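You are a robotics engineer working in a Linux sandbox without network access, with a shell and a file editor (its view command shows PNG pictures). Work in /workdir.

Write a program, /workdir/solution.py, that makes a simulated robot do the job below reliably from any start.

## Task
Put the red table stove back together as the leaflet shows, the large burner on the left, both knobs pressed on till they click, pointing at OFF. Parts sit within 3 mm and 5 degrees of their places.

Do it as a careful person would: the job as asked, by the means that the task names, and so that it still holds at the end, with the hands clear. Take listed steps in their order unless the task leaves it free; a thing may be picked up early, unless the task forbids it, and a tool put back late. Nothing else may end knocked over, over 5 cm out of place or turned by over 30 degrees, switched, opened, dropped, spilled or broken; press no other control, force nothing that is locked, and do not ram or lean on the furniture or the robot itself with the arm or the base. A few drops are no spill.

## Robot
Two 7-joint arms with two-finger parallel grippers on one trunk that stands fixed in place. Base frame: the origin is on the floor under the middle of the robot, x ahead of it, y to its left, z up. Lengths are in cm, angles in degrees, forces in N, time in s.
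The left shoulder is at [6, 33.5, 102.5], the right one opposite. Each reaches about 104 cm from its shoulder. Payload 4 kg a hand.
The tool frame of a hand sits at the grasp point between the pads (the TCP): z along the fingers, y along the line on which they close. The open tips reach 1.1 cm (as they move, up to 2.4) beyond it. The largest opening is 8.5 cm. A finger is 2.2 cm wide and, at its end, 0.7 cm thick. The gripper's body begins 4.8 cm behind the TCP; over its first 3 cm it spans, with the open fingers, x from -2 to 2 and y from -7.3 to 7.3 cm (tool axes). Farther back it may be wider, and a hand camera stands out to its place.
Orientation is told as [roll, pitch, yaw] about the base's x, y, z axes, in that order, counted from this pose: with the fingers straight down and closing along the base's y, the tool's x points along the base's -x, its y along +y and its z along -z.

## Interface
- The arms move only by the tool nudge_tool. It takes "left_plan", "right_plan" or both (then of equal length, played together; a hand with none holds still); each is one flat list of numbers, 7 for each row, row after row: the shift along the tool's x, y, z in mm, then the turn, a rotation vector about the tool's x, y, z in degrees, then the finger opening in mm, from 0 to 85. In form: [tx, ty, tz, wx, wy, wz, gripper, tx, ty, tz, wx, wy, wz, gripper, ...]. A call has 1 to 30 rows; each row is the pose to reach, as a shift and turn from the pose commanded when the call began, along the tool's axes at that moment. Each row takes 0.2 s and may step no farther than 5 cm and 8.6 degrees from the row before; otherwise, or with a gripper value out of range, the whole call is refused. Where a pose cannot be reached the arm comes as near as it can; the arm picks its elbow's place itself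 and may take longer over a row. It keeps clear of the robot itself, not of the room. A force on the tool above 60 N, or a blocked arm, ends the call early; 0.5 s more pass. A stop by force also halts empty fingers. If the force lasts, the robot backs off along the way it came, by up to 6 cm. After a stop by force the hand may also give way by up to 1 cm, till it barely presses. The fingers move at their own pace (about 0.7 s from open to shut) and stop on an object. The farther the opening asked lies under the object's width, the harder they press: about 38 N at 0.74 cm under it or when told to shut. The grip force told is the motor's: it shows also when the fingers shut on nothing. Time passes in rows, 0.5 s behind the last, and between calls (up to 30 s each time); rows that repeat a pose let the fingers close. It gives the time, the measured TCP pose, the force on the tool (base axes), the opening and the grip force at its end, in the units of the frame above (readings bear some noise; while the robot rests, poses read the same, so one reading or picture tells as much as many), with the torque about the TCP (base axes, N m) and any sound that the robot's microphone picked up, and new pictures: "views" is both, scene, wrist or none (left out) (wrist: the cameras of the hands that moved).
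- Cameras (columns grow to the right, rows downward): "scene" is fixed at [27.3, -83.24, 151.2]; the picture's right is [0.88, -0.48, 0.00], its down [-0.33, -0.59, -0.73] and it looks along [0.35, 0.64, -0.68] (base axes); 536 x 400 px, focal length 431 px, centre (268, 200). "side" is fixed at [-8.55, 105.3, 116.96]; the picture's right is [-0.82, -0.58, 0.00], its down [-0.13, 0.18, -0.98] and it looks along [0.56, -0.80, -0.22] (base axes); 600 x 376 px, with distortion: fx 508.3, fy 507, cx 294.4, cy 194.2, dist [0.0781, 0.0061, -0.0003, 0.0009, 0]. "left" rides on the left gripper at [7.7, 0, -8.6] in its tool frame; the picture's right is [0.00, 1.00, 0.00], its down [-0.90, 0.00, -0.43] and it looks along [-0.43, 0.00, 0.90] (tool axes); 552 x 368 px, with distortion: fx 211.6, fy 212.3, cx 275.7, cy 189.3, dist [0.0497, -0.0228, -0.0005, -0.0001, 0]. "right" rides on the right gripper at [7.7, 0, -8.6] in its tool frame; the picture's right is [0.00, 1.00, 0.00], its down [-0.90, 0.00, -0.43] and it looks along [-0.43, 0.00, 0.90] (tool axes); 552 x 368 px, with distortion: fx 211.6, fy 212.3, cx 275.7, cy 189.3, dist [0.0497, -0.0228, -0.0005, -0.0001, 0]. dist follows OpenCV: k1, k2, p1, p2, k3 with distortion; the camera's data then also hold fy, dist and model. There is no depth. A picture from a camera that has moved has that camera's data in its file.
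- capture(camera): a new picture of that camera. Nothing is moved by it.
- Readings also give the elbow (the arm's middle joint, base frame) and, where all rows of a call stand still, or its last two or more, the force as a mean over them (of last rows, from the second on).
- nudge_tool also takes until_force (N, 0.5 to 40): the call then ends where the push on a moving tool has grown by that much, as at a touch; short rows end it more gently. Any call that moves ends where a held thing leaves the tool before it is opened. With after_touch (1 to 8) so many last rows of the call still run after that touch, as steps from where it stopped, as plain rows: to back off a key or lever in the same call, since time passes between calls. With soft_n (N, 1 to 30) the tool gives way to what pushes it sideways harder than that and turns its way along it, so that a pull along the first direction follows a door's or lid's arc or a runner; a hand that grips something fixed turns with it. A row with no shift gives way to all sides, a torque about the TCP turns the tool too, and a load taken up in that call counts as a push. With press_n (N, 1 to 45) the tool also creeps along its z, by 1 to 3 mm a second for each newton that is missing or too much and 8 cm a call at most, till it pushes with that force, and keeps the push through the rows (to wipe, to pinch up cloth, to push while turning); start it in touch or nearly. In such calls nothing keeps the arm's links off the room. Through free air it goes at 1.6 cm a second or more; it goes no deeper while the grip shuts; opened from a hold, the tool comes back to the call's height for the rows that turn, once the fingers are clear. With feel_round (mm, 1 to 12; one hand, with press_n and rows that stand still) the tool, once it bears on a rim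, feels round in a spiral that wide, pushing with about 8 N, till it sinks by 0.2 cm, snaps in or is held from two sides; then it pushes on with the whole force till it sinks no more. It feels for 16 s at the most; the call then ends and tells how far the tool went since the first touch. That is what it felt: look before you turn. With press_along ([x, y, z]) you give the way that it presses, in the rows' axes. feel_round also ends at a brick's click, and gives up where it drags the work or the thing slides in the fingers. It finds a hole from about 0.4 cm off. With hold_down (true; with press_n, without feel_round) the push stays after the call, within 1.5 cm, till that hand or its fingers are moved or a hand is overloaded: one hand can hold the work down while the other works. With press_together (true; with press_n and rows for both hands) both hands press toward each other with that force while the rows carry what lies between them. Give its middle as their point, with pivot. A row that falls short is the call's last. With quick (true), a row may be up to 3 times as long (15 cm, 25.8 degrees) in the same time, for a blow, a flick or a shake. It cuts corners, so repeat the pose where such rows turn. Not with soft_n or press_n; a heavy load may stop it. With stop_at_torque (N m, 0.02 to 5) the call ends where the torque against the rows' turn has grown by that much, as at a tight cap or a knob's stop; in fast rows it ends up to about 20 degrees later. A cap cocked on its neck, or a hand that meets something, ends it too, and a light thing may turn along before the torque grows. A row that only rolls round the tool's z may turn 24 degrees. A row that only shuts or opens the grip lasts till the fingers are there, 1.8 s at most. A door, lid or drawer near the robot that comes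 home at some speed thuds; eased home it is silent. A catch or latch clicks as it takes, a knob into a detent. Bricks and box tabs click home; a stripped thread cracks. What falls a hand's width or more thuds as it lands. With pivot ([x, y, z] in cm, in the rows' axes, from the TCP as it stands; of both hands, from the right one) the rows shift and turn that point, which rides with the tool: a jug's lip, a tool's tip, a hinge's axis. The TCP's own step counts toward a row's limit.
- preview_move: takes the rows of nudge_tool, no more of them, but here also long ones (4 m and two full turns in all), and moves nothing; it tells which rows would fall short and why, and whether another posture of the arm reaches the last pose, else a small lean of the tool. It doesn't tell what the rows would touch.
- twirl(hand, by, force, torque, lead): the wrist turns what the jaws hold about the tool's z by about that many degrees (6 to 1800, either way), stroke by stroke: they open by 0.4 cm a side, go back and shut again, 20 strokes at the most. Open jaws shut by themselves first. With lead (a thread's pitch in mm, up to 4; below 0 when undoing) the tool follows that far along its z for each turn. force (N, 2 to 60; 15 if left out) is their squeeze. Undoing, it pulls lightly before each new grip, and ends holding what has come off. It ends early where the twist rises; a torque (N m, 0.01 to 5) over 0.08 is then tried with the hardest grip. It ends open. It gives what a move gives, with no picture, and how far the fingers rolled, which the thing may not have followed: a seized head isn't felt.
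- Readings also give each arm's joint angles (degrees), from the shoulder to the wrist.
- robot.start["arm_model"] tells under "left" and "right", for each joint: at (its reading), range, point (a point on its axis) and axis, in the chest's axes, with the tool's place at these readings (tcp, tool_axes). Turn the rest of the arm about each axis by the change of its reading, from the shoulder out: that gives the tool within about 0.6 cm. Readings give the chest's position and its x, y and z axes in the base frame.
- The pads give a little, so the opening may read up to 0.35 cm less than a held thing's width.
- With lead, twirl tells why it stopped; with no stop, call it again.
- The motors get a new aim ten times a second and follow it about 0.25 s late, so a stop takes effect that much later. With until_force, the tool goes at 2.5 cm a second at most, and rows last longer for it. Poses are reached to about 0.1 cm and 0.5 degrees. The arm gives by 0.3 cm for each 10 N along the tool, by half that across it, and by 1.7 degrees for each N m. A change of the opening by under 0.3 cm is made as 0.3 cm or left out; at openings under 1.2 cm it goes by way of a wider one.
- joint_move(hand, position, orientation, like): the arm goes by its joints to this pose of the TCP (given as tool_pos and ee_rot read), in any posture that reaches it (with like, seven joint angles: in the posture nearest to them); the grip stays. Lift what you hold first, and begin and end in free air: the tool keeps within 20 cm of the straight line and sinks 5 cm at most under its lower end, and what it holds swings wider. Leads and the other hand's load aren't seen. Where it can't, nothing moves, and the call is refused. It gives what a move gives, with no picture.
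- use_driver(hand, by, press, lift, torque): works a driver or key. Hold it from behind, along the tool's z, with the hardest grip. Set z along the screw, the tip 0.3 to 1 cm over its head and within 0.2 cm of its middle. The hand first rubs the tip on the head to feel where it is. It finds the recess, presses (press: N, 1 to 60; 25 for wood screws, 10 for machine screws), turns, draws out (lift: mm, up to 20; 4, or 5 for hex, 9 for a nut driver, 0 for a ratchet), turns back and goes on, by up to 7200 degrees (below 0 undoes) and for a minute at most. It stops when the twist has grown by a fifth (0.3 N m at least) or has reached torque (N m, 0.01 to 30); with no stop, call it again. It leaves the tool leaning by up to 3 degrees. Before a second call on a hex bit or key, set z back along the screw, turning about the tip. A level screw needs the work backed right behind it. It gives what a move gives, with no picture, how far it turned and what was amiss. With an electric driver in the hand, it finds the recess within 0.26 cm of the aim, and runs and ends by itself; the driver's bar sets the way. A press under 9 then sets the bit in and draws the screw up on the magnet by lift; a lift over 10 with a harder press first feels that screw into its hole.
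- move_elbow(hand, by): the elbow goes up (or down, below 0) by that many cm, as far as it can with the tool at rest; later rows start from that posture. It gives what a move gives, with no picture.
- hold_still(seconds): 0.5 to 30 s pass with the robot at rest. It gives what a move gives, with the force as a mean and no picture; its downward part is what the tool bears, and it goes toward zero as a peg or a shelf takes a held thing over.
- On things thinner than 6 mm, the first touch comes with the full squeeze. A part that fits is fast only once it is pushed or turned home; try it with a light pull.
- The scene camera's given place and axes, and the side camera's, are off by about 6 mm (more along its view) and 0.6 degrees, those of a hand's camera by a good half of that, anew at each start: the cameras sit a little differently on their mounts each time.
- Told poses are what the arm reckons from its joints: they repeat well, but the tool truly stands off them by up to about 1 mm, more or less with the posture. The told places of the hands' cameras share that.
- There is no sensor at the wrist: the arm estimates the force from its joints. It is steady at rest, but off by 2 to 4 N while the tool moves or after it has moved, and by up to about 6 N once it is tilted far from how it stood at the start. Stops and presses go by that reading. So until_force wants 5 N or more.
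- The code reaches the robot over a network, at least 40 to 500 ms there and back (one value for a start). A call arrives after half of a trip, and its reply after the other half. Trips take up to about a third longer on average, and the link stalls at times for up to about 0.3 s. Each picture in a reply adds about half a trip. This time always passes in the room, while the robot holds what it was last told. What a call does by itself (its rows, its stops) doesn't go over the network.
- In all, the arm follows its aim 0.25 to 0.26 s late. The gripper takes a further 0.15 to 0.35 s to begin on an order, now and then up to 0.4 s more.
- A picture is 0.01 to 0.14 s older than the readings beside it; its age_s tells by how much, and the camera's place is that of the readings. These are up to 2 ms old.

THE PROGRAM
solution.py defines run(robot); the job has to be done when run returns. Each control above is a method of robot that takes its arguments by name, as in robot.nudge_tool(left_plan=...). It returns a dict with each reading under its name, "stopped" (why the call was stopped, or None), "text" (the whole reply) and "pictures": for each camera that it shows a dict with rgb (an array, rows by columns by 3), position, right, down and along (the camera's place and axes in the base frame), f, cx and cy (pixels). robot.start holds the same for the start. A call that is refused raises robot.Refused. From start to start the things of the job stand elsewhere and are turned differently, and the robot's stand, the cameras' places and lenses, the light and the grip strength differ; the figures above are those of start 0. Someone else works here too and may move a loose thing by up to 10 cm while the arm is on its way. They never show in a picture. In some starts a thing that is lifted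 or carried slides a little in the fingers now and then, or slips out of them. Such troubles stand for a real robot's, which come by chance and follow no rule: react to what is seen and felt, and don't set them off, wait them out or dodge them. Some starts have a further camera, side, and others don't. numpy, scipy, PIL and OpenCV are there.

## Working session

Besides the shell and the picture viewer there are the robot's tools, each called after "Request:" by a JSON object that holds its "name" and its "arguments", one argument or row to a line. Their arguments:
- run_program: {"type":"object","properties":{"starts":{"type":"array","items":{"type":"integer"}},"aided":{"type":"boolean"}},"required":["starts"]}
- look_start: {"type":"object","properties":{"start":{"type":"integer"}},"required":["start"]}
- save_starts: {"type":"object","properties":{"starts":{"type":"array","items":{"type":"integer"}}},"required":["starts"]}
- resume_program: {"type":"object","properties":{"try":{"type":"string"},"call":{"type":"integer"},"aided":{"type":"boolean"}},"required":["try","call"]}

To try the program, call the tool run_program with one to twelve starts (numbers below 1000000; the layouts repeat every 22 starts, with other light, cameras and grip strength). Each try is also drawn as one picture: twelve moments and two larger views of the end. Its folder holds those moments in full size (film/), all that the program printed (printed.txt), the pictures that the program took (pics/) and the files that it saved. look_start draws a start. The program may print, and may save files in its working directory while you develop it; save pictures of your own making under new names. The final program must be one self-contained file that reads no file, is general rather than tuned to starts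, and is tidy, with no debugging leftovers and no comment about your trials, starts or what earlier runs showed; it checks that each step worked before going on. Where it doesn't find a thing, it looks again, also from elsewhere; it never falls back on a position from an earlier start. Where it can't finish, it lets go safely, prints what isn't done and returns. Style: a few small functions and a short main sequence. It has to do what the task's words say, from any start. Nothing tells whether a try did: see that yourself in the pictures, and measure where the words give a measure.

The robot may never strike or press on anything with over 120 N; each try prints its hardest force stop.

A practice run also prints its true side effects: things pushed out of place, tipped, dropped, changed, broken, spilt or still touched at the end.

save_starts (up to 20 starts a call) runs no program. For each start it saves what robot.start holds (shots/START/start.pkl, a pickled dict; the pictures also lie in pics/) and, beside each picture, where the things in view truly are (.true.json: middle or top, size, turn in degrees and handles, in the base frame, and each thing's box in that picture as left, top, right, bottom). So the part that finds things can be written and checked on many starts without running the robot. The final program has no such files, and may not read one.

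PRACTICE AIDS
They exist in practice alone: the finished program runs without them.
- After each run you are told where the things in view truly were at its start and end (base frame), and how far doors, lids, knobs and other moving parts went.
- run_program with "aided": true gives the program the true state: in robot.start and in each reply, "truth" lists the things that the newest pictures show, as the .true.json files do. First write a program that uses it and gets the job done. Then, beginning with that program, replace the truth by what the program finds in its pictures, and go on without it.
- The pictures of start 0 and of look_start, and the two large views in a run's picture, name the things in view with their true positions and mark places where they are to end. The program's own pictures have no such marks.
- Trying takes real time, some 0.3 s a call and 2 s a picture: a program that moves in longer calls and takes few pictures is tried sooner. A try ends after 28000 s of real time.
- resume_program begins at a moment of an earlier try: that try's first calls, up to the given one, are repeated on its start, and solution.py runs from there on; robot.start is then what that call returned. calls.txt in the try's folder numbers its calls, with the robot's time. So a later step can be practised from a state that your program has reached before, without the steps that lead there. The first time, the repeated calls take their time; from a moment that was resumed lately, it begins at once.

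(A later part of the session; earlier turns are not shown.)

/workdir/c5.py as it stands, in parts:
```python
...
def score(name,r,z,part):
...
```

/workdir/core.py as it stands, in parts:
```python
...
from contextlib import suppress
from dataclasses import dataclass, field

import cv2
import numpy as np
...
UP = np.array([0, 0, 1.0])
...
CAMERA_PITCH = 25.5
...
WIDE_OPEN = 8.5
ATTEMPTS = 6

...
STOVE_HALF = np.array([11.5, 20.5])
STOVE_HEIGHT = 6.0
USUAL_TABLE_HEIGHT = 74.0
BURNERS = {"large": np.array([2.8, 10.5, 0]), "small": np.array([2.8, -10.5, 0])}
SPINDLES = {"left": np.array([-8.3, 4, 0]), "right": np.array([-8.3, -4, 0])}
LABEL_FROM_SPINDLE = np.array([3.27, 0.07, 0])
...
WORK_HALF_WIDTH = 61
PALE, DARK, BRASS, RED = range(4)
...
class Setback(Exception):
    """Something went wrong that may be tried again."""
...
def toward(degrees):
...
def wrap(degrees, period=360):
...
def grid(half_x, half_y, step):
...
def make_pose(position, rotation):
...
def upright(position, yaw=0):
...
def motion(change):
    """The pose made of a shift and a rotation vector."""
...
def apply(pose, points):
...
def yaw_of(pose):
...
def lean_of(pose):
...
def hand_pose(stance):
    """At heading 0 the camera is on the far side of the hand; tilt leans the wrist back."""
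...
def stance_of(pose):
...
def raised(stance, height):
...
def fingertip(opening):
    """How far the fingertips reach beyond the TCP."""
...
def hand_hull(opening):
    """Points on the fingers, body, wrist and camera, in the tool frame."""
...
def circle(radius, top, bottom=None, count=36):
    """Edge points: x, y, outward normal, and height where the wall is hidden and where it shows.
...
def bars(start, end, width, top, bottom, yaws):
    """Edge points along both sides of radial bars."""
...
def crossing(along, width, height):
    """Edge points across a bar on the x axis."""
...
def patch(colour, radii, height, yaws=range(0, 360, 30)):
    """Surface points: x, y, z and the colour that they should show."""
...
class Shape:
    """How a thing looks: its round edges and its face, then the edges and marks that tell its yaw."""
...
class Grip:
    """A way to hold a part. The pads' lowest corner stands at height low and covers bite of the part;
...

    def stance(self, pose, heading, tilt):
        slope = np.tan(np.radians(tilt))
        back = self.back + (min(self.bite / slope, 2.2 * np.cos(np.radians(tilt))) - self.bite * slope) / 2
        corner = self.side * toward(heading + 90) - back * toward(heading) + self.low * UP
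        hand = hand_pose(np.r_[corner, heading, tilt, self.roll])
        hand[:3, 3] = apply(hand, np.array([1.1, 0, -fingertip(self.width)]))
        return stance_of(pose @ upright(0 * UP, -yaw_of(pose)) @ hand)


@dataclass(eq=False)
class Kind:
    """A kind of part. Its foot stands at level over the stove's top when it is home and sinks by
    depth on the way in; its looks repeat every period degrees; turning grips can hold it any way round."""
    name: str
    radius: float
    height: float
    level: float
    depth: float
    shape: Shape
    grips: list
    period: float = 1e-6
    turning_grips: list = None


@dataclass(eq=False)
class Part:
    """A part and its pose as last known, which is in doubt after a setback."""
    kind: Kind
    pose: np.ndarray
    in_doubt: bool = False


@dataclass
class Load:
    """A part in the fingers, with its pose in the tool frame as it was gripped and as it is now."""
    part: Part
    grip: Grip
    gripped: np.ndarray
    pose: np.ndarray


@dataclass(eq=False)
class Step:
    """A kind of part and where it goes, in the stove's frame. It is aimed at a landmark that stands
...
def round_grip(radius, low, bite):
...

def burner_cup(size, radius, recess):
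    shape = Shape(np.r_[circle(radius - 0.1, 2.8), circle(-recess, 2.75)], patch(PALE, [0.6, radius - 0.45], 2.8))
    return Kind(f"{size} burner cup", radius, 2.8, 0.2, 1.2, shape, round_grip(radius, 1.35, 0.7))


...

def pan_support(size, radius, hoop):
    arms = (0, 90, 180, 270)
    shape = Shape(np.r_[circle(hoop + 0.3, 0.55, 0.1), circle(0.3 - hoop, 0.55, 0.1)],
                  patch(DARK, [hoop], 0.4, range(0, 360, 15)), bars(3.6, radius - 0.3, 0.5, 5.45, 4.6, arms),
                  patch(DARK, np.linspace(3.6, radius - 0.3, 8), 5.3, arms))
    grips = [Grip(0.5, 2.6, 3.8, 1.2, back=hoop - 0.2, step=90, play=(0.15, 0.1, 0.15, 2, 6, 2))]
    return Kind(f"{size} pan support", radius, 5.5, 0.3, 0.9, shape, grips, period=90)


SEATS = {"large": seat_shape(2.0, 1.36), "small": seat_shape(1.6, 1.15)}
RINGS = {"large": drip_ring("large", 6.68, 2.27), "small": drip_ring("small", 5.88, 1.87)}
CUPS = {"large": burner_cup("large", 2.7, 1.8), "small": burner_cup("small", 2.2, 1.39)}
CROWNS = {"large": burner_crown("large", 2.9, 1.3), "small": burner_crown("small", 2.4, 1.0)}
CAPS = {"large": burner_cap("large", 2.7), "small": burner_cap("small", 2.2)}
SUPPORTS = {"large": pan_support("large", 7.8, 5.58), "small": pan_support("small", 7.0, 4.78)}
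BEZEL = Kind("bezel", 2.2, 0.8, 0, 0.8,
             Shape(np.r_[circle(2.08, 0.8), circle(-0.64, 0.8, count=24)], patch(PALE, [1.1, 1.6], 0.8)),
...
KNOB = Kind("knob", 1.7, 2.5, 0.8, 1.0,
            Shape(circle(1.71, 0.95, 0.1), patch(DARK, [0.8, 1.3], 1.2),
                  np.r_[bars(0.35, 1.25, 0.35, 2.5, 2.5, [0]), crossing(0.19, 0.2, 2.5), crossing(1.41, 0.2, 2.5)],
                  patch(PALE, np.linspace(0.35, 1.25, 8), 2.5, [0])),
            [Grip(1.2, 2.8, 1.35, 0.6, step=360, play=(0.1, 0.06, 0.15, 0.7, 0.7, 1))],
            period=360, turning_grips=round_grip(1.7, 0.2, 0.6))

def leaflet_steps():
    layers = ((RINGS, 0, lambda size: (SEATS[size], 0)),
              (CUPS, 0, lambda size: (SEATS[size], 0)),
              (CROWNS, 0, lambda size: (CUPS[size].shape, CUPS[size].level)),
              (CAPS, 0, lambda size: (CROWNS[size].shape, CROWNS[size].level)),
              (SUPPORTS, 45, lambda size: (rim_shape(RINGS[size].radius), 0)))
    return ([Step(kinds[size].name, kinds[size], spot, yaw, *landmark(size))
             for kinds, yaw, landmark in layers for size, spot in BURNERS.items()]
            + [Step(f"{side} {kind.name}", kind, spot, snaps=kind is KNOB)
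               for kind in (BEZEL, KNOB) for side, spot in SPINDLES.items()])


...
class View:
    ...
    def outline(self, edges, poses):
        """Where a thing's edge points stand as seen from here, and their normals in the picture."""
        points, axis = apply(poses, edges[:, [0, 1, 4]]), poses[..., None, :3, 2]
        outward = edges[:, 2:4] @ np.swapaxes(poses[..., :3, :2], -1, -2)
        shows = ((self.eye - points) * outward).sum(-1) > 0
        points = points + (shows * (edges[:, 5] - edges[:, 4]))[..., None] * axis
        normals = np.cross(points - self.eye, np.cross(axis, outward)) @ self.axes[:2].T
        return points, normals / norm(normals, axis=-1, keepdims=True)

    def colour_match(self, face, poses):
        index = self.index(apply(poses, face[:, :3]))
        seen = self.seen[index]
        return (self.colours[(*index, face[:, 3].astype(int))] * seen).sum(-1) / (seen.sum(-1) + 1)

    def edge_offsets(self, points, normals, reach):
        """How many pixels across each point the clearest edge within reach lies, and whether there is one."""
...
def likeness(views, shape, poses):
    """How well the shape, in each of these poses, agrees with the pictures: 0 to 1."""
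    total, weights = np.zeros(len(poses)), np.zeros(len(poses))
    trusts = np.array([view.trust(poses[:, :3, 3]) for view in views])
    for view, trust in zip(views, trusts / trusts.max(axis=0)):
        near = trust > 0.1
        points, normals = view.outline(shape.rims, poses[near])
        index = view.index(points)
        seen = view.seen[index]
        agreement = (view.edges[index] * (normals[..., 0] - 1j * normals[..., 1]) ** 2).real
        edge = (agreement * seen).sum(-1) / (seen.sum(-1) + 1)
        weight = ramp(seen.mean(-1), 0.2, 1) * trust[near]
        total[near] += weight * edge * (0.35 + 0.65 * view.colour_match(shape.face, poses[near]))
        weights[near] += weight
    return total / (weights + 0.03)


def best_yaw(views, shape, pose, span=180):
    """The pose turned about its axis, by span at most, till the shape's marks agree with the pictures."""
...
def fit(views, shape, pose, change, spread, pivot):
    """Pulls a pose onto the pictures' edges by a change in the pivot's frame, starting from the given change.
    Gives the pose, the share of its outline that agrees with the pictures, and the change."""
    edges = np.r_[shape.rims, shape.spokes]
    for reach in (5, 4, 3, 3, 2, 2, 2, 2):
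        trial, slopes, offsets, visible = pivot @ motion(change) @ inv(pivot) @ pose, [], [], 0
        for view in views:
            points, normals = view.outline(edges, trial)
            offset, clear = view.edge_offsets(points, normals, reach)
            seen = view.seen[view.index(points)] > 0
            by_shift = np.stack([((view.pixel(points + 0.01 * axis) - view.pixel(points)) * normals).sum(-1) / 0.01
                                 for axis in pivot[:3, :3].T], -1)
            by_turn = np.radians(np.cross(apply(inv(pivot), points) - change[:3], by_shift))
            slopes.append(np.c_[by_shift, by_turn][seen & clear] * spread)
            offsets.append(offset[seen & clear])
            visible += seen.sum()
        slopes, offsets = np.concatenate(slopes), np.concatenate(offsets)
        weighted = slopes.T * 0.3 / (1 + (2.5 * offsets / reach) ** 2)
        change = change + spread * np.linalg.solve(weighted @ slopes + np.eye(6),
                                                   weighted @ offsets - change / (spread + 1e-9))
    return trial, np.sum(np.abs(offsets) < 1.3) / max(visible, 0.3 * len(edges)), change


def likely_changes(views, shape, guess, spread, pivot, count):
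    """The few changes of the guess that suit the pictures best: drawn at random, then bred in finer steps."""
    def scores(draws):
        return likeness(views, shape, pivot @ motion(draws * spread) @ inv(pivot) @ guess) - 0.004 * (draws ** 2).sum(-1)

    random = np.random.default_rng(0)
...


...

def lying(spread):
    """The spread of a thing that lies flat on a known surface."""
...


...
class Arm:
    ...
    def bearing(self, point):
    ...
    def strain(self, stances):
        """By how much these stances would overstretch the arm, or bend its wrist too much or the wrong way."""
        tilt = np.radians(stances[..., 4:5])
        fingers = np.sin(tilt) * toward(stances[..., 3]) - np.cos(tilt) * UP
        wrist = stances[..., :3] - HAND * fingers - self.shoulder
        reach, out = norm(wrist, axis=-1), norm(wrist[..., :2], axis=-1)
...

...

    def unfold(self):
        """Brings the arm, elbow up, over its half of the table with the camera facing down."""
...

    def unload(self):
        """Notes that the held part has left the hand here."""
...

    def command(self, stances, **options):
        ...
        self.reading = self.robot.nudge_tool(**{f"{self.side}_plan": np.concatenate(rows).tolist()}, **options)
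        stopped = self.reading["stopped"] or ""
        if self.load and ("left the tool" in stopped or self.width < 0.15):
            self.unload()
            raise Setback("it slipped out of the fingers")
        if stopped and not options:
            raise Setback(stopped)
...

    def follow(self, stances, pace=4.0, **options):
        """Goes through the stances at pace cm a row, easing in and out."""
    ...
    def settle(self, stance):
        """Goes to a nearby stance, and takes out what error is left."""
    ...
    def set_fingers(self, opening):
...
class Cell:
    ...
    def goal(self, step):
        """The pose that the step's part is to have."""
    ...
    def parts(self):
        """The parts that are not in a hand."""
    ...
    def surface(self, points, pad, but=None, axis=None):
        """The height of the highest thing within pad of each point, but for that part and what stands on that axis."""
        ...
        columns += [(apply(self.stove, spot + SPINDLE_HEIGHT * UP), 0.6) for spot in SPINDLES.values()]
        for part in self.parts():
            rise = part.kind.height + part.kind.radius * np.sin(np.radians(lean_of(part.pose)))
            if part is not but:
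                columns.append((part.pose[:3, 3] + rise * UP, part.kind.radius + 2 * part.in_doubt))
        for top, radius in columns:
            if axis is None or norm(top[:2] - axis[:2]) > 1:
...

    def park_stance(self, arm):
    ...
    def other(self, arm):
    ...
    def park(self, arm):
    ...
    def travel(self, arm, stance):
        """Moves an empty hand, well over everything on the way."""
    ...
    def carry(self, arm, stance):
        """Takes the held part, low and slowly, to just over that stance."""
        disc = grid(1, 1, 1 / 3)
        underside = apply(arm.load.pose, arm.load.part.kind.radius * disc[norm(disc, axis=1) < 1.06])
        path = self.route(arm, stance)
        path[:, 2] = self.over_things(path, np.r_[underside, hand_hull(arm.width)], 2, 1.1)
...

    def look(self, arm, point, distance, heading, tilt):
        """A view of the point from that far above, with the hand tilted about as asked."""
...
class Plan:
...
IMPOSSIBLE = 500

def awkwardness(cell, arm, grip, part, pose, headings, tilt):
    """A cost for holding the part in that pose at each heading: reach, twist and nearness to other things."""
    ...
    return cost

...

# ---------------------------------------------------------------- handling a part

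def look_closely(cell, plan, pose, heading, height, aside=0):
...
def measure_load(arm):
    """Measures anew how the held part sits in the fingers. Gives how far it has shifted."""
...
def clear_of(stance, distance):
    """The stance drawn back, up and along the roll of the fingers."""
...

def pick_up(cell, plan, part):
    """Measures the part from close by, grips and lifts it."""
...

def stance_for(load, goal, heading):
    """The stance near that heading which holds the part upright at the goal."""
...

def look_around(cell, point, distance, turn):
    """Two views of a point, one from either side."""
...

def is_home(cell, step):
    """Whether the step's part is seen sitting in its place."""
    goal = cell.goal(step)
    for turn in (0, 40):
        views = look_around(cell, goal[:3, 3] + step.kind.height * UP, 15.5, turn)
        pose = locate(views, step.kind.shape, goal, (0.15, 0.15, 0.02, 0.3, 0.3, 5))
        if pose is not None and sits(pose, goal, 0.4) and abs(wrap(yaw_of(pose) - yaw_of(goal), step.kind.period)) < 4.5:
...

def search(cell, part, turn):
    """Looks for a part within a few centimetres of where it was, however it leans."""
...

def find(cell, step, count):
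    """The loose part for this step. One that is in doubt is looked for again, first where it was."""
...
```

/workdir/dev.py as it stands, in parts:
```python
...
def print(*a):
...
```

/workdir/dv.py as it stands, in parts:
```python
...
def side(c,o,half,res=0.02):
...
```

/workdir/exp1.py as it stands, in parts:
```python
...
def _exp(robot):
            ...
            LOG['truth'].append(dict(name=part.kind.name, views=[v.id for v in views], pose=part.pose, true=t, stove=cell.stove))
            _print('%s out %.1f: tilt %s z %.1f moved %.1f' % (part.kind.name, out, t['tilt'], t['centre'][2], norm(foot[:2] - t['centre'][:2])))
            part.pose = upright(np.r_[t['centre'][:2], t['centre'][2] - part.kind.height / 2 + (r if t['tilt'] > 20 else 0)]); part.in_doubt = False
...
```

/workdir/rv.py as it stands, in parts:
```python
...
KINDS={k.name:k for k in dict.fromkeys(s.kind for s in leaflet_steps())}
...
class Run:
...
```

```bash
cd /workdir && cp core.py core_v017.py && python3 - <<'EOF'
s=open('core.py').read()
def rep(a,b):
    global s
    assert s.count(a)==1,(s.count(a),a)
    s=s.replace(a,b)
def between(a,b,new):
    global s
    i=s.index(a); j=s.index(b,i); s=s[:i]+new+s[j:]

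# ---- parts: undersides, grips with negative tilt
rep('''        slope = np.tan(np.radians(tilt))
        back = self.back + (min(self.bite / slope, 2.2 * np.cos(np.radians(tilt))) - self.bite * slope) / 2
        corner = self.side * toward(heading + 90) - back * toward(heading) + self.low * UP
        hand = hand_pose(np.r_[corner, heading, tilt, self.roll])
        hand[:3, 3] = apply(hand, np.array([1.1, 0, -fingertip(self.width)]))
''','''        slope, way = np.tan(np.radians(abs(tilt))), np.sign(tilt)
        back = self.back + way * (min(self.bite / slope, 2.2 * np.cos(np.radians(tilt))) - self.bite * slope) / 2
        corner = self.side * toward(heading + 90) - back * toward(heading) + self.low * UP
        hand = hand_pose(np.r_[corner, heading, tilt, self.roll])
        hand[:3, 3] = apply(hand, np.array([1.1 * way, 0, -fingertip(self.width)]))
''')
rep('''    depth on the way in; its looks repeat every period degrees; turning grips can hold it any way round."""''',
'''    depth on the way in; its looks repeat every period degrees; turning grips can hold it any way round.
    A small part that lies upside down is a kind of its own, the other side."""''')
rep('''    turning_grips: list = None

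''','''    turning_grips: list = None
    other_side: "Kind" = None
    upside_down: bool = False

    def with_underside(self, rims, face, low, bite):
        self.other_side = Kind(self.name, self.radius, self.height, 0, 0, Shape(rims, face),
                               round_grip(self.radius, low, bite), other_side=self, upside_down=True)
        return self

    def hull(self):
        """Points round its foot and its top."""
        return np.concatenate([self.radius * toward(np.arange(0, 360, 30)) + z * UP for z in (0, self.height)])

''')
between('def burner_cup(','def pan_support(','''def burner_cup(size, radius, recess, stem):
    shape = Shape(np.r_[circle(radius - 0.1, 2.8), circle(-recess, 2.75)], patch(PALE, [0.6, radius - 0.45], 2.8))
    kind = Kind(f"{size} burner cup", radius, 2.8, 0.2, 1.2, shape, round_grip(radius, 1.35, 0.7))
    return kind.with_underside(np.r_[circle(radius - 0.15, 1.6), circle(stem, 2.8)],
                               patch(PALE, [radius - 0.7], 1.6), 0.25, 0.7)


def burner_crown(size, radius, recess, stem):
    shape = Shape(np.r_[circle(radius - 0.1, 1.7), circle(-recess, 1.65)], patch(BRASS, [0.5, radius - 0.7], 1.7))
    kind = Kind(f"{size} burner crown", radius, 1.7, 2.3, 0.7, shape, round_grip(radius, 0.55, 0.6))
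    return kind.with_underside(np.r_[circle(radius, 1.05), circle(stem, 1.65)],
                               patch(BRASS, [0.5, radius - 0.6], 1.2), 0.15, 0.45)


def burner_cap(size, radius, stem):
    shape = Shape(circle(radius, 1.0, 0.7, count=48), patch(DARK, [0.8, radius - 0.6], 1.1))
    kind = Kind(f"{size} burner cap", radius, 1.2, 3.4, 0.6, shape, round_grip(radius, 0.45, 0.35))
    return kind.with_underside(np.r_[circle(radius, 0.6, 0.3, count=48), circle(stem, 1.1, count=16)],
                               patch(DARK, [0.8, radius - 0.6], 0.6), 0.05, 0.35)


''')
between('CUPS = {','SUPPORTS = {','''CUPS = {"large": burner_cup("large", 2.7, 1.8, 1.06), "small": burner_cup("small", 2.2, 1.39, 0.86)}
CROWNS = {"large": burner_crown("large", 2.9, 1.3, 1.46), "small": burner_crown("small", 2.4, 1.0, 1.07)}
CAPS = {"large": burner_cap("large", 2.7, 1.0), "small": burner_cap("small", 2.2, 0.7)}
''')
between('BEZEL = Kind(','SEATS_DUMMY' if False else '\n\ndef leaflet_steps','''BEZEL, KNOB = bezel(), knob()
''')
rep('''SEATS = {''','''def bezel():
    face = patch(PALE, [1.1, 1.6], 0.8)
    shape = Shape(np.r_[circle(2.08, 0.8), circle(-0.64, 0.8, count=24)], face)
    kind = Kind("bezel", 2.2, 0.8, 0, 0.8, shape, round_grip(2.2, 0.15, 0.4))
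    return kind.with_underside(np.r_[circle(2.2, 0.8), circle(-0.71, 0.8, count=24)], face, 0.15, 0.4)


def knob():
    pointer = np.r_[bars(0.35, 1.25, 0.35, 2.5, 2.5, [0]), crossing(0.19, 0.2, 2.5), crossing(1.41, 0.2, 2.5)]
    shape = Shape(circle(1.71, 0.95, 0.1), patch(DARK, [0.8, 1.3], 1.2), pointer,
                  patch(PALE, np.linspace(0.35, 1.25, 8), 2.5, [0]))
    by_the_fin = [Grip(1.2, 2.8, 1.35, 0.6, step=360, play=(0.1, 0.06, 0.15, 0.7, 0.7, 1))]
    kind = Kind("knob", 1.7, 2.5, 0.8, 1.0, shape, by_the_fin, period=360, turning_grips=round_grip(1.7, 0.2, 0.6))
    return kind.with_underside(circle(1.71, 2.45, 1.55), patch(DARK, [0.8, 1.3], 2.5), 1.3, 0.7)


SEATS = {''')

# ---- seeing
rep('''    def colour_match(self, face, poses):''','''    def shows(self, points, poses):
        """Which points of a thing in these poses are in sight."""
        sight = self.eye - poses[..., :3, 3]
        facing = (sight * poses[..., :3, 2]).sum(-1) > 0.2 * norm(sight, axis=-1)
        return (self.seen[self.index(points)] > 0) & facing[..., None]

    def colour_match(self, face, poses):''')
rep('''        shows = ((self.eye - points) * outward).sum(-1) > 0
        points = points + (shows * (edges[:, 5] - edges[:, 4]))[..., None] * axis''','''        near_side = ((self.eye - points) * outward).sum(-1) > 0
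        points = points + (near_side * (edges[:, 5] - edges[:, 4]))[..., None] * axis''')
rep('''        index = view.index(points)
        seen = view.seen[index]
        agreement = (view.edges[index] * ''','''        seen = view.shows(points, poses[near])
        agreement = (view.edges[view.index(points)] * ''')
rep('''    total, weights = np.zeros(len(poses)), np.zeros(len(poses))
''','''    if len(poses) > 5000:
        return np.concatenate([likeness(views, shape, half) for half in np.array_split(poses, 2)])
    total, weights = np.zeros(len(poses)), np.zeros(len(poses))
''')
rep('''            seen = view.seen[view.index(points)] > 0
''','''            seen = view.shows(points, trial)
''')
rep('''        change = change + spread * np.linalg.solve(weighted @ slopes + np.eye(6),
                                                   weighted @ offsets - change / (spread + 1e-9))
''','''        strayed = change / (spread + 1e-9)
        pull = 1 / (1 + strayed ** 2 / 4)
        change = change + spread * np.linalg.solve(weighted @ slopes + np.diag(pull), weighted @ offsets - pull * strayed)
''')
between('def likely_changes(','def lying(','''def fittest(score, draws, step):
    """The six best changes that can be bred from these, in finer and finer random steps."""
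    random = np.random.default_rng(0)
    best = draws[np.argsort(-score(draws))[:max(6, len(draws) // 100)]]
    for scale in (1, 0.5, 0.25):
        broods = best[:, None] + scale * step * random.normal(size=(len(best), 25, 6))
        broods[:, 0] = best
        best = broods[np.arange(len(best)), score(broods.reshape(-1, 6)).reshape(-1, 25).argmax(axis=1)]
    return best[np.argsort(-score(best))[:6]]


def locate(views, shape, guess, spread, pivot=None, span=20, colour=0.45):
    """The pose of the shape near the guess, or None where it is not to be seen. Spread tells how far it is
    expected to stray along and about the axes of the pivot, which is the guess itself unless given."""
    def changed(changes):
        return pivot @ motion(changes) @ inv(pivot) @ guess

    def unlikeliness(changes):
        return np.log1p((changes / (spread + 1e-9)) ** 2 / 4).sum(-1)

    pivot, spread = guess if pivot is None else pivot, np.array(spread, float)
    draws = spread * np.random.default_rng(0).normal(size=(2500, 6))
    starts = fittest(lambda changes: likeness(views, shape, changed(changes)) - 0.016 * unlikeliness(changes),
                     draws, 0.3 * spread)
    finds = []
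    for start in [np.zeros(6), *starts]:
        turned = guess @ inv(changed(start)) @ best_yaw(views, shape, changed(start), span)
        pose, share, change = fit(views, shape, turned, start, spread, pivot)
        if share > 0.66 and max(view.colour_match(shape.face, pose) for view in views) >= colour:
            finds.append((share - 0.04 * unlikeliness(change), pose))
    return max(finds, key=lambda find: find[0])[1] if finds else None


def evidence(views, shape, pose):
    """How many of the shape's edge points the pictures bear out closely, less a share of them all."""
    total = 0
    for view in views:
        points, normals = view.outline(np.r_[shape.rims, shape.spokes], pose)
        offsets, clear = view.edge_offsets(points, normals, 2)
        total += np.sum((clear * np.exp(-(offsets / 0.8) ** 2) - 0.3) * view.shows(points, pose))
    return total


''')

between('def search(cell','def find(cell','''def resting_places(cell, part, count=60000):
    """Shifts and turns that lay a part at rest round where it was: flat and far, or leaning and near."""
    random, kind = np.random.default_rng(0), part.kind
    leans = random.uniform(-30, 80, (count, 1)).clip(0)
    changes = np.c_[random.normal(size=(count, 3)) * np.where(leans > 0, 1.8, 4) + apply(part.pose, kind.height / 2 * UP),
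                    leans * toward(random.uniform(0, 360, count))]
    changes[:, :3] -= kind.height / 2 * motion(changes)[:, :3, 2]
    hull = apply(motion(changes), kind.hull())
    low, high = ((floor - hull[..., 2]).max(axis=1) for floor in (cell.ground(hull, -1), cell.surface(hull, 0, but=part)))
    changes[:, 2] += low + (high - low) * random.uniform(-0.3, 1, count).clip(0)
    return changes


def ways_to_lie(cell, views, kind, places):
    """The poses in which the views show a part of that kind, each with its evidence."""
    starts = fittest(lambda changes: likeness(views, kind.shape, motion(changes)), places, np.r_[0.3, 0.3, 0.3, 5, 5, 0])
    for index, start in enumerate(starts):
        if any(norm(start[:3] - other[:3]) < 0.5 for other in starts[:index]):
            continue
        pose = locate(views, kind.shape, motion(start), (0.3, 0.3, 0.3, 4, 4, 8), span=180)
        if pose is None:
            continue
        ground = cell.ground(pose[:3, 3])
        if abs(pose[2, 3] - ground) < 0.8 and lean_of(pose) < 15:
            flat = locate(views, kind.shape, upright(np.r_[pose[:2, 3], ground], yaw_of(pose)), lying(0.2))
            if flat is not None:
                yield 1.25 * evidence(views, kind.shape, flat), kind, flat
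        if pose[2, 3] > ground + 0.1:
            yield evidence(views, kind.shape, pose), kind, pose


def search(cell, part, turn):
    """Looks for a part round where it was, however it lies now."""
    middle = apply(part.pose, part.kind.height / 2 * UP)
    x, y, _ = apply(inv(cell.stove), middle)
    outward = yaw_of(cell.stove) + (90 * np.sign(y) if abs(y) - STOVE_HALF[1] > -x - STOVE_HALF[0] else 180)
    point = np.r_[middle[:2], cell.ground(middle) + part.kind.height]
    views = look_around(cell, point, 17 + part.kind.radius, outward + turn + np.array([-70, 0, 70]))
    others = [other for other in cell.parts() if other.kind.name == part.kind.name and other is not part]
    places = resting_places(cell, part)
    finds = [find for kind in filter(None, (part.kind, part.kind.other_side))
             for find in ways_to_lie(cell, views, kind, places)
             if all(norm((find[2] - other.pose)[:3, 3]) > 1.5 for other in others)]
    if finds:
        _, part.kind, part.pose = max(finds, key=lambda find: find[0])
        part.in_doubt = False


''')
between('def look_around(','def is_home(','''def look_around(cell, point, distance, sides):
    """Views of a point by the nearer hand, one from each of these sides."""
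    arm = min(cell.arms, key=lambda arm: norm(arm.shoulder - point))
    return [cell.look(arm, point + 0.3 * distance * toward(side), distance, arm.bearing(point), 20) for side in sides]


''')
rep('''    for turn in (0, 40):
        views = look_around(cell, goal[:3, 3] + step.kind.height * UP, 15.5, turn)
''','''    for sides in ((-90, 90), (-140, 140)):
        views = look_around(cell, goal[:3, 3] + step.kind.height * UP, 15.5, np.array(sides, float))
''')
open('core.py','w').write(s)
EOF
cat > s1.py <<'EOF'
"""offline test of search on logged fallen parts. s1.py runs [filter]"""
from rv import *
import time
class FakeCell(Cell):
    def __init__(s,stove,loose): s.arms=[]; s.stove=stove; s.loose=loose; s.placed={}; s.leaflet=None
ims=[]
for rn in sys.argv[1].split(','):
    R=Run(rn)
    for e in R.L['truth']:
        t=e['true']
        if t['centre'][2]<70 or (len(sys.argv)>2 and not any(w in e['name'] for w in sys.argv[2].split(','))): continue
        vs=[R.view(i) for i in e['views']]; part=Part(KINDS[e['name']],e['pose'],True); cell=FakeCell(e['stove'],[part])
        core.look_around=lambda *a: vs; out=[]; w=core.ways_to_lie
        def ww(*a): r=list(w(*a)); out.extend(r); return r
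        core.ways_to_lie=ww; t0=time.time(); core.search(cell,part,0); core.ways_to_lie=w
        mid=apply(part.pose,UP*part.kind.height/2); L=lean_of(part.pose); L=180-L if part.kind.upside_down else L
        print(rn[-7:],e['name'].replace('burner ',''),'true',t['tilt'],'moved %.1f'%norm((e['pose'][:2,3]-t['centre'][:2])),'NONE' if part.in_doubt else '-> %.0f err %s'%(L,mid-t['centre']),[('%.0f'%a+'UD'[k.upside_down]+'%.0f'%lean_of(p)) for a,k,p in sorted(out,key=lambda o:-o[0])[:4]],'%.0fs'%(time.time()-t0),flush=True)
EOF
(python3 s1.py 018_start0 > tmp/o1.txt 2>&1 & python3 s1.py 018_start7,018_start12 > tmp/o2.txt 2>&1; wait); cat tmp/o1.txt tmp/o2.txt | sed "s/'//g"
```

```text
_start0 large cup true 180 moved 6.8 -> 180 err [-0.02  0.05  0.01] [64D0] 22s
_start0 small cup true 180 moved 5.4 -> 180 err [0.06 0.18 0.01] [66D0] 24s
_start0 large crown true 0 moved 0.5 -> 0 err [-0.01  0.07  0.06] [88U0, 20D8] 22s
_start0 large cap true 156 moved 6.3 -> 159 err [-0.    0.18 -0.03] [63D21, 61D20, 32U13, 30U0] 19s
_start0 small cap true 180 moved 2.3 -> 180 err [-0.01  0.18  0.01] [90D0, 30U0] 20s
_start0 bezel true 180 moved 11.0 -> 180 err [-0.05 -0.02  0.01] [85D0, 24U7, 7U0, 7U0] 22s
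_start0 bezel true 65 moved 0.4 -> 180 err [-6.5  -5.48 -1.69] [15D0, 14U0, 14U5] 23s
_start0 knob true 128 moved 5.3 -> 45 err [ 0.47 -0.77  0.74] [36U45, 24U40] 14s
_start0 knob true 128 moved 28.5 -> 173 err [-12.93 -31.94   3.06] [20D7] 14s
_start0 large drip ring true 4 moved 0.7 -> 4 err [0.01 0.13 0.04] [90U4, 58U0] 16s
_start0 small drip ring true 0 moved 1.3 -> 0 err [-0.02  0.04  0.01] [106U0] 16s
_start0 large pan support true 7 moved 1.2 -> 7 err [0.01 0.01 0.  ] [127U7, 125U7, 67U0, 65U0] 16s
_start0 small pan support true 43 moved 2.1 -> 43 err [ 0.03  0.19 -0.08] [106U43] 15s
_start7 large cup true 180 moved 8.0 -> 180 err [-0.11  0.08  0.01] [93D0] 25s
_start7 large crown true 180 moved 4.5 -> 180 err [-0.07 -0.08  0.06] [89D0, 24U16, 23U18] 24s
_start7 small crown true 180 moved 4.9 -> 180 err [-0.03  0.04  0.06] [111D0, 24U0] 26s
_start7 large cap true 180 moved 0.3 -> 180 err [-0.08 -0.01  0.01] [86D0, 22U0] 19s
_start7 small cap true 180 moved 3.0 -> 180 err [-0.1   0.01  0.01] [86D0, 30U0] 19s
_start7 bezel true 180 moved 4.0 -> 180 err [-0.1   0.05  0.01] [94D0, 33U10, -5U0] 22s
_start7 bezel true 180 moved 8.7 -> 180 err [-0.09  0.02  0.01] [82D0, 26U7, 26U7, 4U0] 24s
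_start7 knob true 90 moved 3.3 -> 60 err [ 0.34 -0.64 -0.23] [19U60, 13U65, 12D75, 12D73] 15s
_start7 knob true 90 moved 44.2 -> 177 err [ -1.8  -37.58   2.58] [16D3, 13D7, 10D13] 16s
_start7 large drip ring true 34 moved 2.8 -> 32 err [-0.04 -0.12 -0.27] [55U32] 16s
_start7 large pan support true 37 moved 0.6 -> 37 err [-0.15 -0.04 -0.06] [110U37] 14s
start12 large cup true 69 moved 0.1 -> 70 err [0.07 0.03 0.03] [35U70, 18D90, 17U72, 14D82] 31s
start12 small crown true 180 moved 3.8 -> 180 err [-0.05  0.14  0.06] [96D0, 21U0] 27s
start12 large cap true 180 moved 5.3 -> 180 err [-0.07 -0.06  0.01] [82D0, 27U0] 21s
start12 bezel true 180 moved 7.0 -> 180 err [-0.05  0.    0.01] [94D0, 23U7, -13U0] 23s
start12 bezel true 180 moved 4.8 -> 180 err [-0.05 -0.05  0.01] [79D0, 24U8, -2U0] 23s
start12 knob true 106 moved 4.1 -> 69 err [-0.1   1.54  0.93] [14U69, 10D71, 7D76] 16s
start12 small drip ring true 14 moved 0.2 -> 13 err [-0.1  -0.06 -0.04] [90U13] 15s
start12 large pan support true 41 moved 0.5 -> 40 err [-0.03  0.11 -0.04] [109U40] 13s
start12 small pan support true 9 moved 1.4 -> 9 err [-0.    0.04 -0.04] [113U9, 51U0] 14s
```

```bash
cd /workdir && python3 - <<'EOF'
s=open('core.py').read()
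def rep(a,b):
    global s
    assert s.count(a)==1,(s.count(a),a)
    s=s.replace(a,b)
def between(a,b,new):
    global s
    i=s.index(a); j=s.index(b,i); s=s[:i]+new+s[j:]

rep('ATTEMPTS = 6','ATTEMPTS = 8')
rep('USUAL_TABLE_HEIGHT = 74.0\n','USUAL_TABLE_HEIGHT = 74.0\nTABLE_FRONT = -26\n')
between('''    def stance(self, pose, heading, tilt):''','''@dataclass(eq=False)
class Kind''','''    def stance(self, pose, heading, tilt):
        """The hand's stance on a part in that pose, tilted so against the part's axis."""
        slope, way = np.tan(np.radians(abs(tilt))), np.sign(tilt)
        if abs(tilt) < 60:
            back = self.back + way * (min(self.bite / slope, 2.2 * np.cos(np.radians(tilt))) - self.bite * slope) / 2
            height, on_pad = self.low, np.array([-1.1 * way, 0, fingertip(self.width)])
        else:
            back, height, on_pad = self.back, self.low + self.bite / 2, (fingertip(self.width) - 0.7) * UP
        hand = hand_pose(np.r_[self.side * toward(heading + 90) - back * toward(heading) + height * UP,
                               heading, tilt, self.roll])
        return stance_of(pose @ upright(0 * UP, -yaw_of(pose)) @ hand @ upright(-on_pad))


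''')
rep('''    kind = Kind("knob", 1.7, 2.5, 0.8, 1.0, shape, by_the_fin, period=360, turning_grips=round_grip(1.7, 0.2, 0.6))
    return kind.with_underside(circle(1.71, 2.45, 1.55), patch(DARK, [0.8, 1.3], 2.5), 1.3, 0.7)
''','''    return Kind("knob", 1.7, 2.5, 0.8, 1.0, shape, by_the_fin, period=360, turning_grips=round_grip(1.7, 0.2, 0.6))
''')
rep('''    pose: np.ndarray
    in_doubt: bool = False
''','''    pose: np.ndarray
    in_doubt: bool = False

    @property
    def middle(self):
        return apply(self.pose, self.kind.height / 2 * UP)

    @property
    def top(self):
        return apply(self.pose, self.kind.hull())[:, 2].max()

    def turn_over(self):
        """Describes the same part, where it is, by its other side."""
        self.kind, self.pose = self.kind.other_side, self.pose @ motion(np.r_[self.kind.height * UP, 180, 0, 0])
''')
rep('''        for part in self.parts():
            rise = part.kind.height + part.kind.radius * np.sin(np.radians(lean_of(part.pose)))
            if part is not but:
                columns.append((part.pose[:3, 3] + rise * UP, part.kind.radius + 2 * part.in_doubt))
''','''        columns += [(np.r_[part.middle[:2], part.top], part.kind.radius + 2 * part.in_doubt)
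                    for part in self.parts() if part is not but]
''')
rep('''        tilt = np.radians(stances[..., 4:5])
        fingers = np.sin(tilt) * toward(stances[..., 3]) - np.cos(tilt) * UP
''','''        heading, tilt, roll = stances[..., 3], np.radians(stances[..., 4:5]), np.radians(stances[..., 5:])
        fingers = np.sin(tilt) * toward(heading) + np.cos(tilt) * (np.sin(roll) * toward(heading + 90) - np.cos(roll) * UP)
''')
between('''    def unfold(self):''','''    def unload(self):''','''    def swing(self, pose, posture):
        """Goes by the joints to that pose, in the posture nearest to these joint angles."""
        angles = Rotation.from_matrix(pose[:3, :3] * [-1, 1, -1]).as_euler("xyz", degrees=True)
        self.reading = self.robot.joint_move(hand=self.side, position=pose[:3, 3].tolist(),
                                             orientation=angles.tolist(), like=posture)
        self.check_load()

    def unfold(self):
        """Brings the arm, elbow up, over its half of the table with the camera facing down."""
        self.swing(hand_pose(np.array([62, 36 * self.sign, 106, 0, CAMERA_PITCH, 0])), [-15, 18, -20, 90, 8, 48, 0])

    def check_load(self):
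        if self.load and ("left the tool" in (self.reading["stopped"] or "") or self.width < 0.15):
            self.unload()
            raise Setback("it slipped out of the fingers")

''')
rep('''        stopped = self.reading["stopped"] or ""
        if self.load and ("left the tool" in stopped or self.width < 0.15):
            self.unload()
            raise Setback("it slipped out of the fingers")
''','''        self.check_load()
        stopped = self.reading["stopped"]
''')
rep('''        underside = apply(arm.load.pose, arm.load.part.kind.radius * disc[norm(disc, axis=1) < 1.06])
''','''        kind = arm.load.part.kind
        underside = apply(arm.load.pose, np.r_[kind.radius * disc[norm(disc, axis=1) < 1.06], kind.hull()])
''')
between('def awkwardness(','# ---------------------------------------------------------------- handling','''def awkwardness(cell, arm, part, pose, stances, opening):
    """A cost for holding the part near that pose in each stance: reach, twist and nearness to other things."""
    points = np.array([apply(hand_pose(stance), hand_hull(opening)) for stance in stances])
    twist, roll = np.abs(wrap(stances[:, 3] - arm.bearing(pose[:3, 3]))), np.abs(stances[:, 5])
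    crowded = (stances[:, 1] - cell.park_stance(cell.other(arm))[1]) * arm.sign < 22
    astray = (np.abs(apply(inv(cell.stove), points)[..., 1]) > WORK_HALF_WIDTH).any(axis=1)
    strain = np.maximum(arm.strain(stances), arm.strain(raised(stances, 7)))
    sunk = (cell.ground(points) - points[..., 2]).max(axis=1)
    cost = (0.1 * twist + 0.5 * np.maximum(roll - 20, 0) + 60 * astray + 100 * np.maximum(sunk - 0.15, 0)
            + IMPOSSIBLE * ((twist > 125) | (roll > 55) | crowded | (strain > 0)))
    for pad, penalty in ((0.2, 150), (0.6, 25), (1.3, 8)):
        tops = cell.surface(points, pad, but=part, axis=pose[:3, 3])
        depth = ((tops > apply(pose, part.kind.hull())[:, 2].min() + 0.4) * (tops + pad - points[..., 2])).max(axis=1)
        cost += penalty * (depth > 0) * (1 + depth / 3)
    return cost


def choose_plan(cell, part, grips, goals, tilts=range(10, 56, 5)):
    """The easiest way to take the part to one of the goals."""
    def costs_at(pose):
        headings = wrap(yaw_of(pose) + np.arange(0, 360, grip.step))
        stances = np.array([grip.stance(pose, heading, tilt) for heading in headings])
        return headings, awkwardness(cell, arm, part, pose, stances, grip.opening)

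    plans = []
    for arm, grip, tilt in product(cell.arms, grips, tilts):
        picks, pick_costs = costs_at(part.pose)
        for goal in goals:
            places, place_costs = costs_at(goal)
            swing = places - picks[:, None]
            costs = (pick_costs[:, None] + place_costs + 0.02 * np.abs(swing)
                     + 0.3 * np.abs(wrap(yaw_of(part.pose) + swing - yaw_of(goal), part.kind.period)))
            pick, place = np.unravel_index(costs.argmin(), costs.shape)
            plans.append(Plan(costs.min() + 0.5 * abs(tilt - 15), arm, grip, tilt, picks[pick], places[place], goal))
    return min(plans, key=lambda plan: plan.cost)


def handy_spots(cell, part, near):
    """A few free places for the part on the table, close to the robot and to that point."""
    places = grid(12, 45, 3) + [TABLE_FRONT + 19.5, 0, -STOVE_HEIGHT]
    feet = apply(cell.stove, places[places[:, 0] > TABLE_FRONT + part.kind.radius])
    free = feet[cell.surface(feet, part.kind.radius + 2.5, but=part) <= feet[:, 2] + 0.1]
    return sorted(free, key=lambda foot: norm((foot - near)[:2]) + 1.5 * foot[0])[:3]


''')
rep('from dataclasses import dataclass, field\n','from dataclasses import dataclass, field\nfrom itertools import product\n')
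between('def pick_up(','def stance_for(','''def measure_part(cell, plan, part):
    """Measures a lying part from where the hand will grip it. Gives the heading to grip it by."""
    view = look_closely(cell, plan, part.pose, plan.pick_heading, part.kind.height)
    pose = locate([view], part.kind.shape, part.pose, lying(0.5), span=180 if part.kind is KNOB else 20)
    turn = 180 if pose is None else wrap(yaw_of(pose) - yaw_of(part.pose))
    if abs(turn) > 25:
        raise Setback("it is not where it was")
    part.pose = pose
    return plan.pick_heading + turn


def pick_up(cell, plan, part):
    """Grips and lifts the part."""
    arm, grip = plan.arm, plan.grip
    heading = measure_part(cell, plan, part) if lean_of(part.pose) < STEEP else plan.pick_heading
    grasp = grip.stance(part.pose, heading, plan.tilt)
    cell.park(cell.other(arm))
    arm.opening = grip.opening
    cell.travel(arm, clear_of(grasp, 2.5))
    arm.settle(clear_of(grasp, 2.5))
    arm.follow([grasp], pace=0.5, until_force=10)
    if arm.stance[2] > grasp[2] + 0.3:
        raise Setback("the fingers met something")
    arm.grip(part, grip)
    arm.follow([raised(arm.stance, 1.2)], pace=0.5)
    measure_load(arm)


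def let_go(arm):
    grip = arm.load.grip
    arm.unload()
    arm.set_fingers(grip.opening - 0.2 * (grip.width > 1))
    arm.follow([clear_of(arm.stance, 2.5)], pace=1)


def set_down(cell, arm, pose):
    """Puts the held part down on the table in that pose."""
    part, stance = arm.load.part, stance_of(pose @ inv(arm.load.pose))
    cell.carry(arm, stance)
    arm.follow([raised(stance, -0.1 - lean_of(pose) / 50)], pace=0.3, until_force=7)
    let_go(arm)
    part.pose = pose


def put_aside(cell, arm):
    """Sets the held part down on a free spot, as upright as the arm can hold it there."""
    load, level, options = arm.load, stance_of(inv(arm.load.pose)), []
    solid = np.r_[apply(load.pose, load.part.kind.hull()), hand_hull(arm.width)]
    for spot, lean in product(handy_spots(cell, load.part, arm.stance[:3]), range(0, 91, 10)):
        stances = []
        for heading in range(-120, 121, 20):
            angles = np.r_[heading, level[4] - np.sign(level[4]) * lean, level[5]]
            hand = hand_pose(np.r_[0 * UP, angles])
            stances.append(np.r_[spot - np.r_[(hand @ load.pose)[:2, 3], apply(hand, solid)[:, 2].min()], angles])
        costs = lean + awkwardness(cell, arm, load.part, upright(spot), np.array(stances), load.grip.opening)
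        options += zip(costs, stances)
    if not options:
        raise Setback("there is no room to put it down")
    set_down(cell, arm, hand_pose(min(options, key=lambda option: option[0])[1]) @ load.pose)


def hand_over(cell, giver):
    """Passes a part that is held upside down to the other hand, which takes it by its top."""
    def frame(arm, camera_angle, origin):
        x, z = np.sin(np.radians(camera_angle)) * toward(0) + np.cos(np.radians(camera_angle)) * UP, toward(90 * arm.sign)
        return make_pose(origin, np.c_[x, np.cross(z, x), z])

    taker, load = cell.other(giver), giver.load
    kind, away = load.part.kind.other_side, np.r_[toward(90 * giver.sign), 0, 0, 0]
    grip = kind.grips[0]
    cell.carry(giver, cell.park_stance(giver))
    cell.park(giver)
    giver.swing(frame(giver, 125, MEETING) @ hand_pose(stance_for(load, np.eye(4), 0)), [8, 55, 1, 110, -110, 90, 45])
    taker.set_fingers(grip.opening)
    grasp = frame(taker, 35, MEETING + (kind.height + 0.3) * away[:3]) @ hand_pose(grip.stance(np.eye(4), 0, 10))
    taker.swing(upright(-12 * away[:3]) @ grasp, [3, 60, 1, 97, -100, 97, 125])
    taker.settle(stance_of(grasp) - 4 * away)
    taker.follow([stance_of(grasp)], pace=0.5, until_force=10)
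    ...


''')
open('core.py','w').write(s)
EOF
echo done
```

```text
done
```

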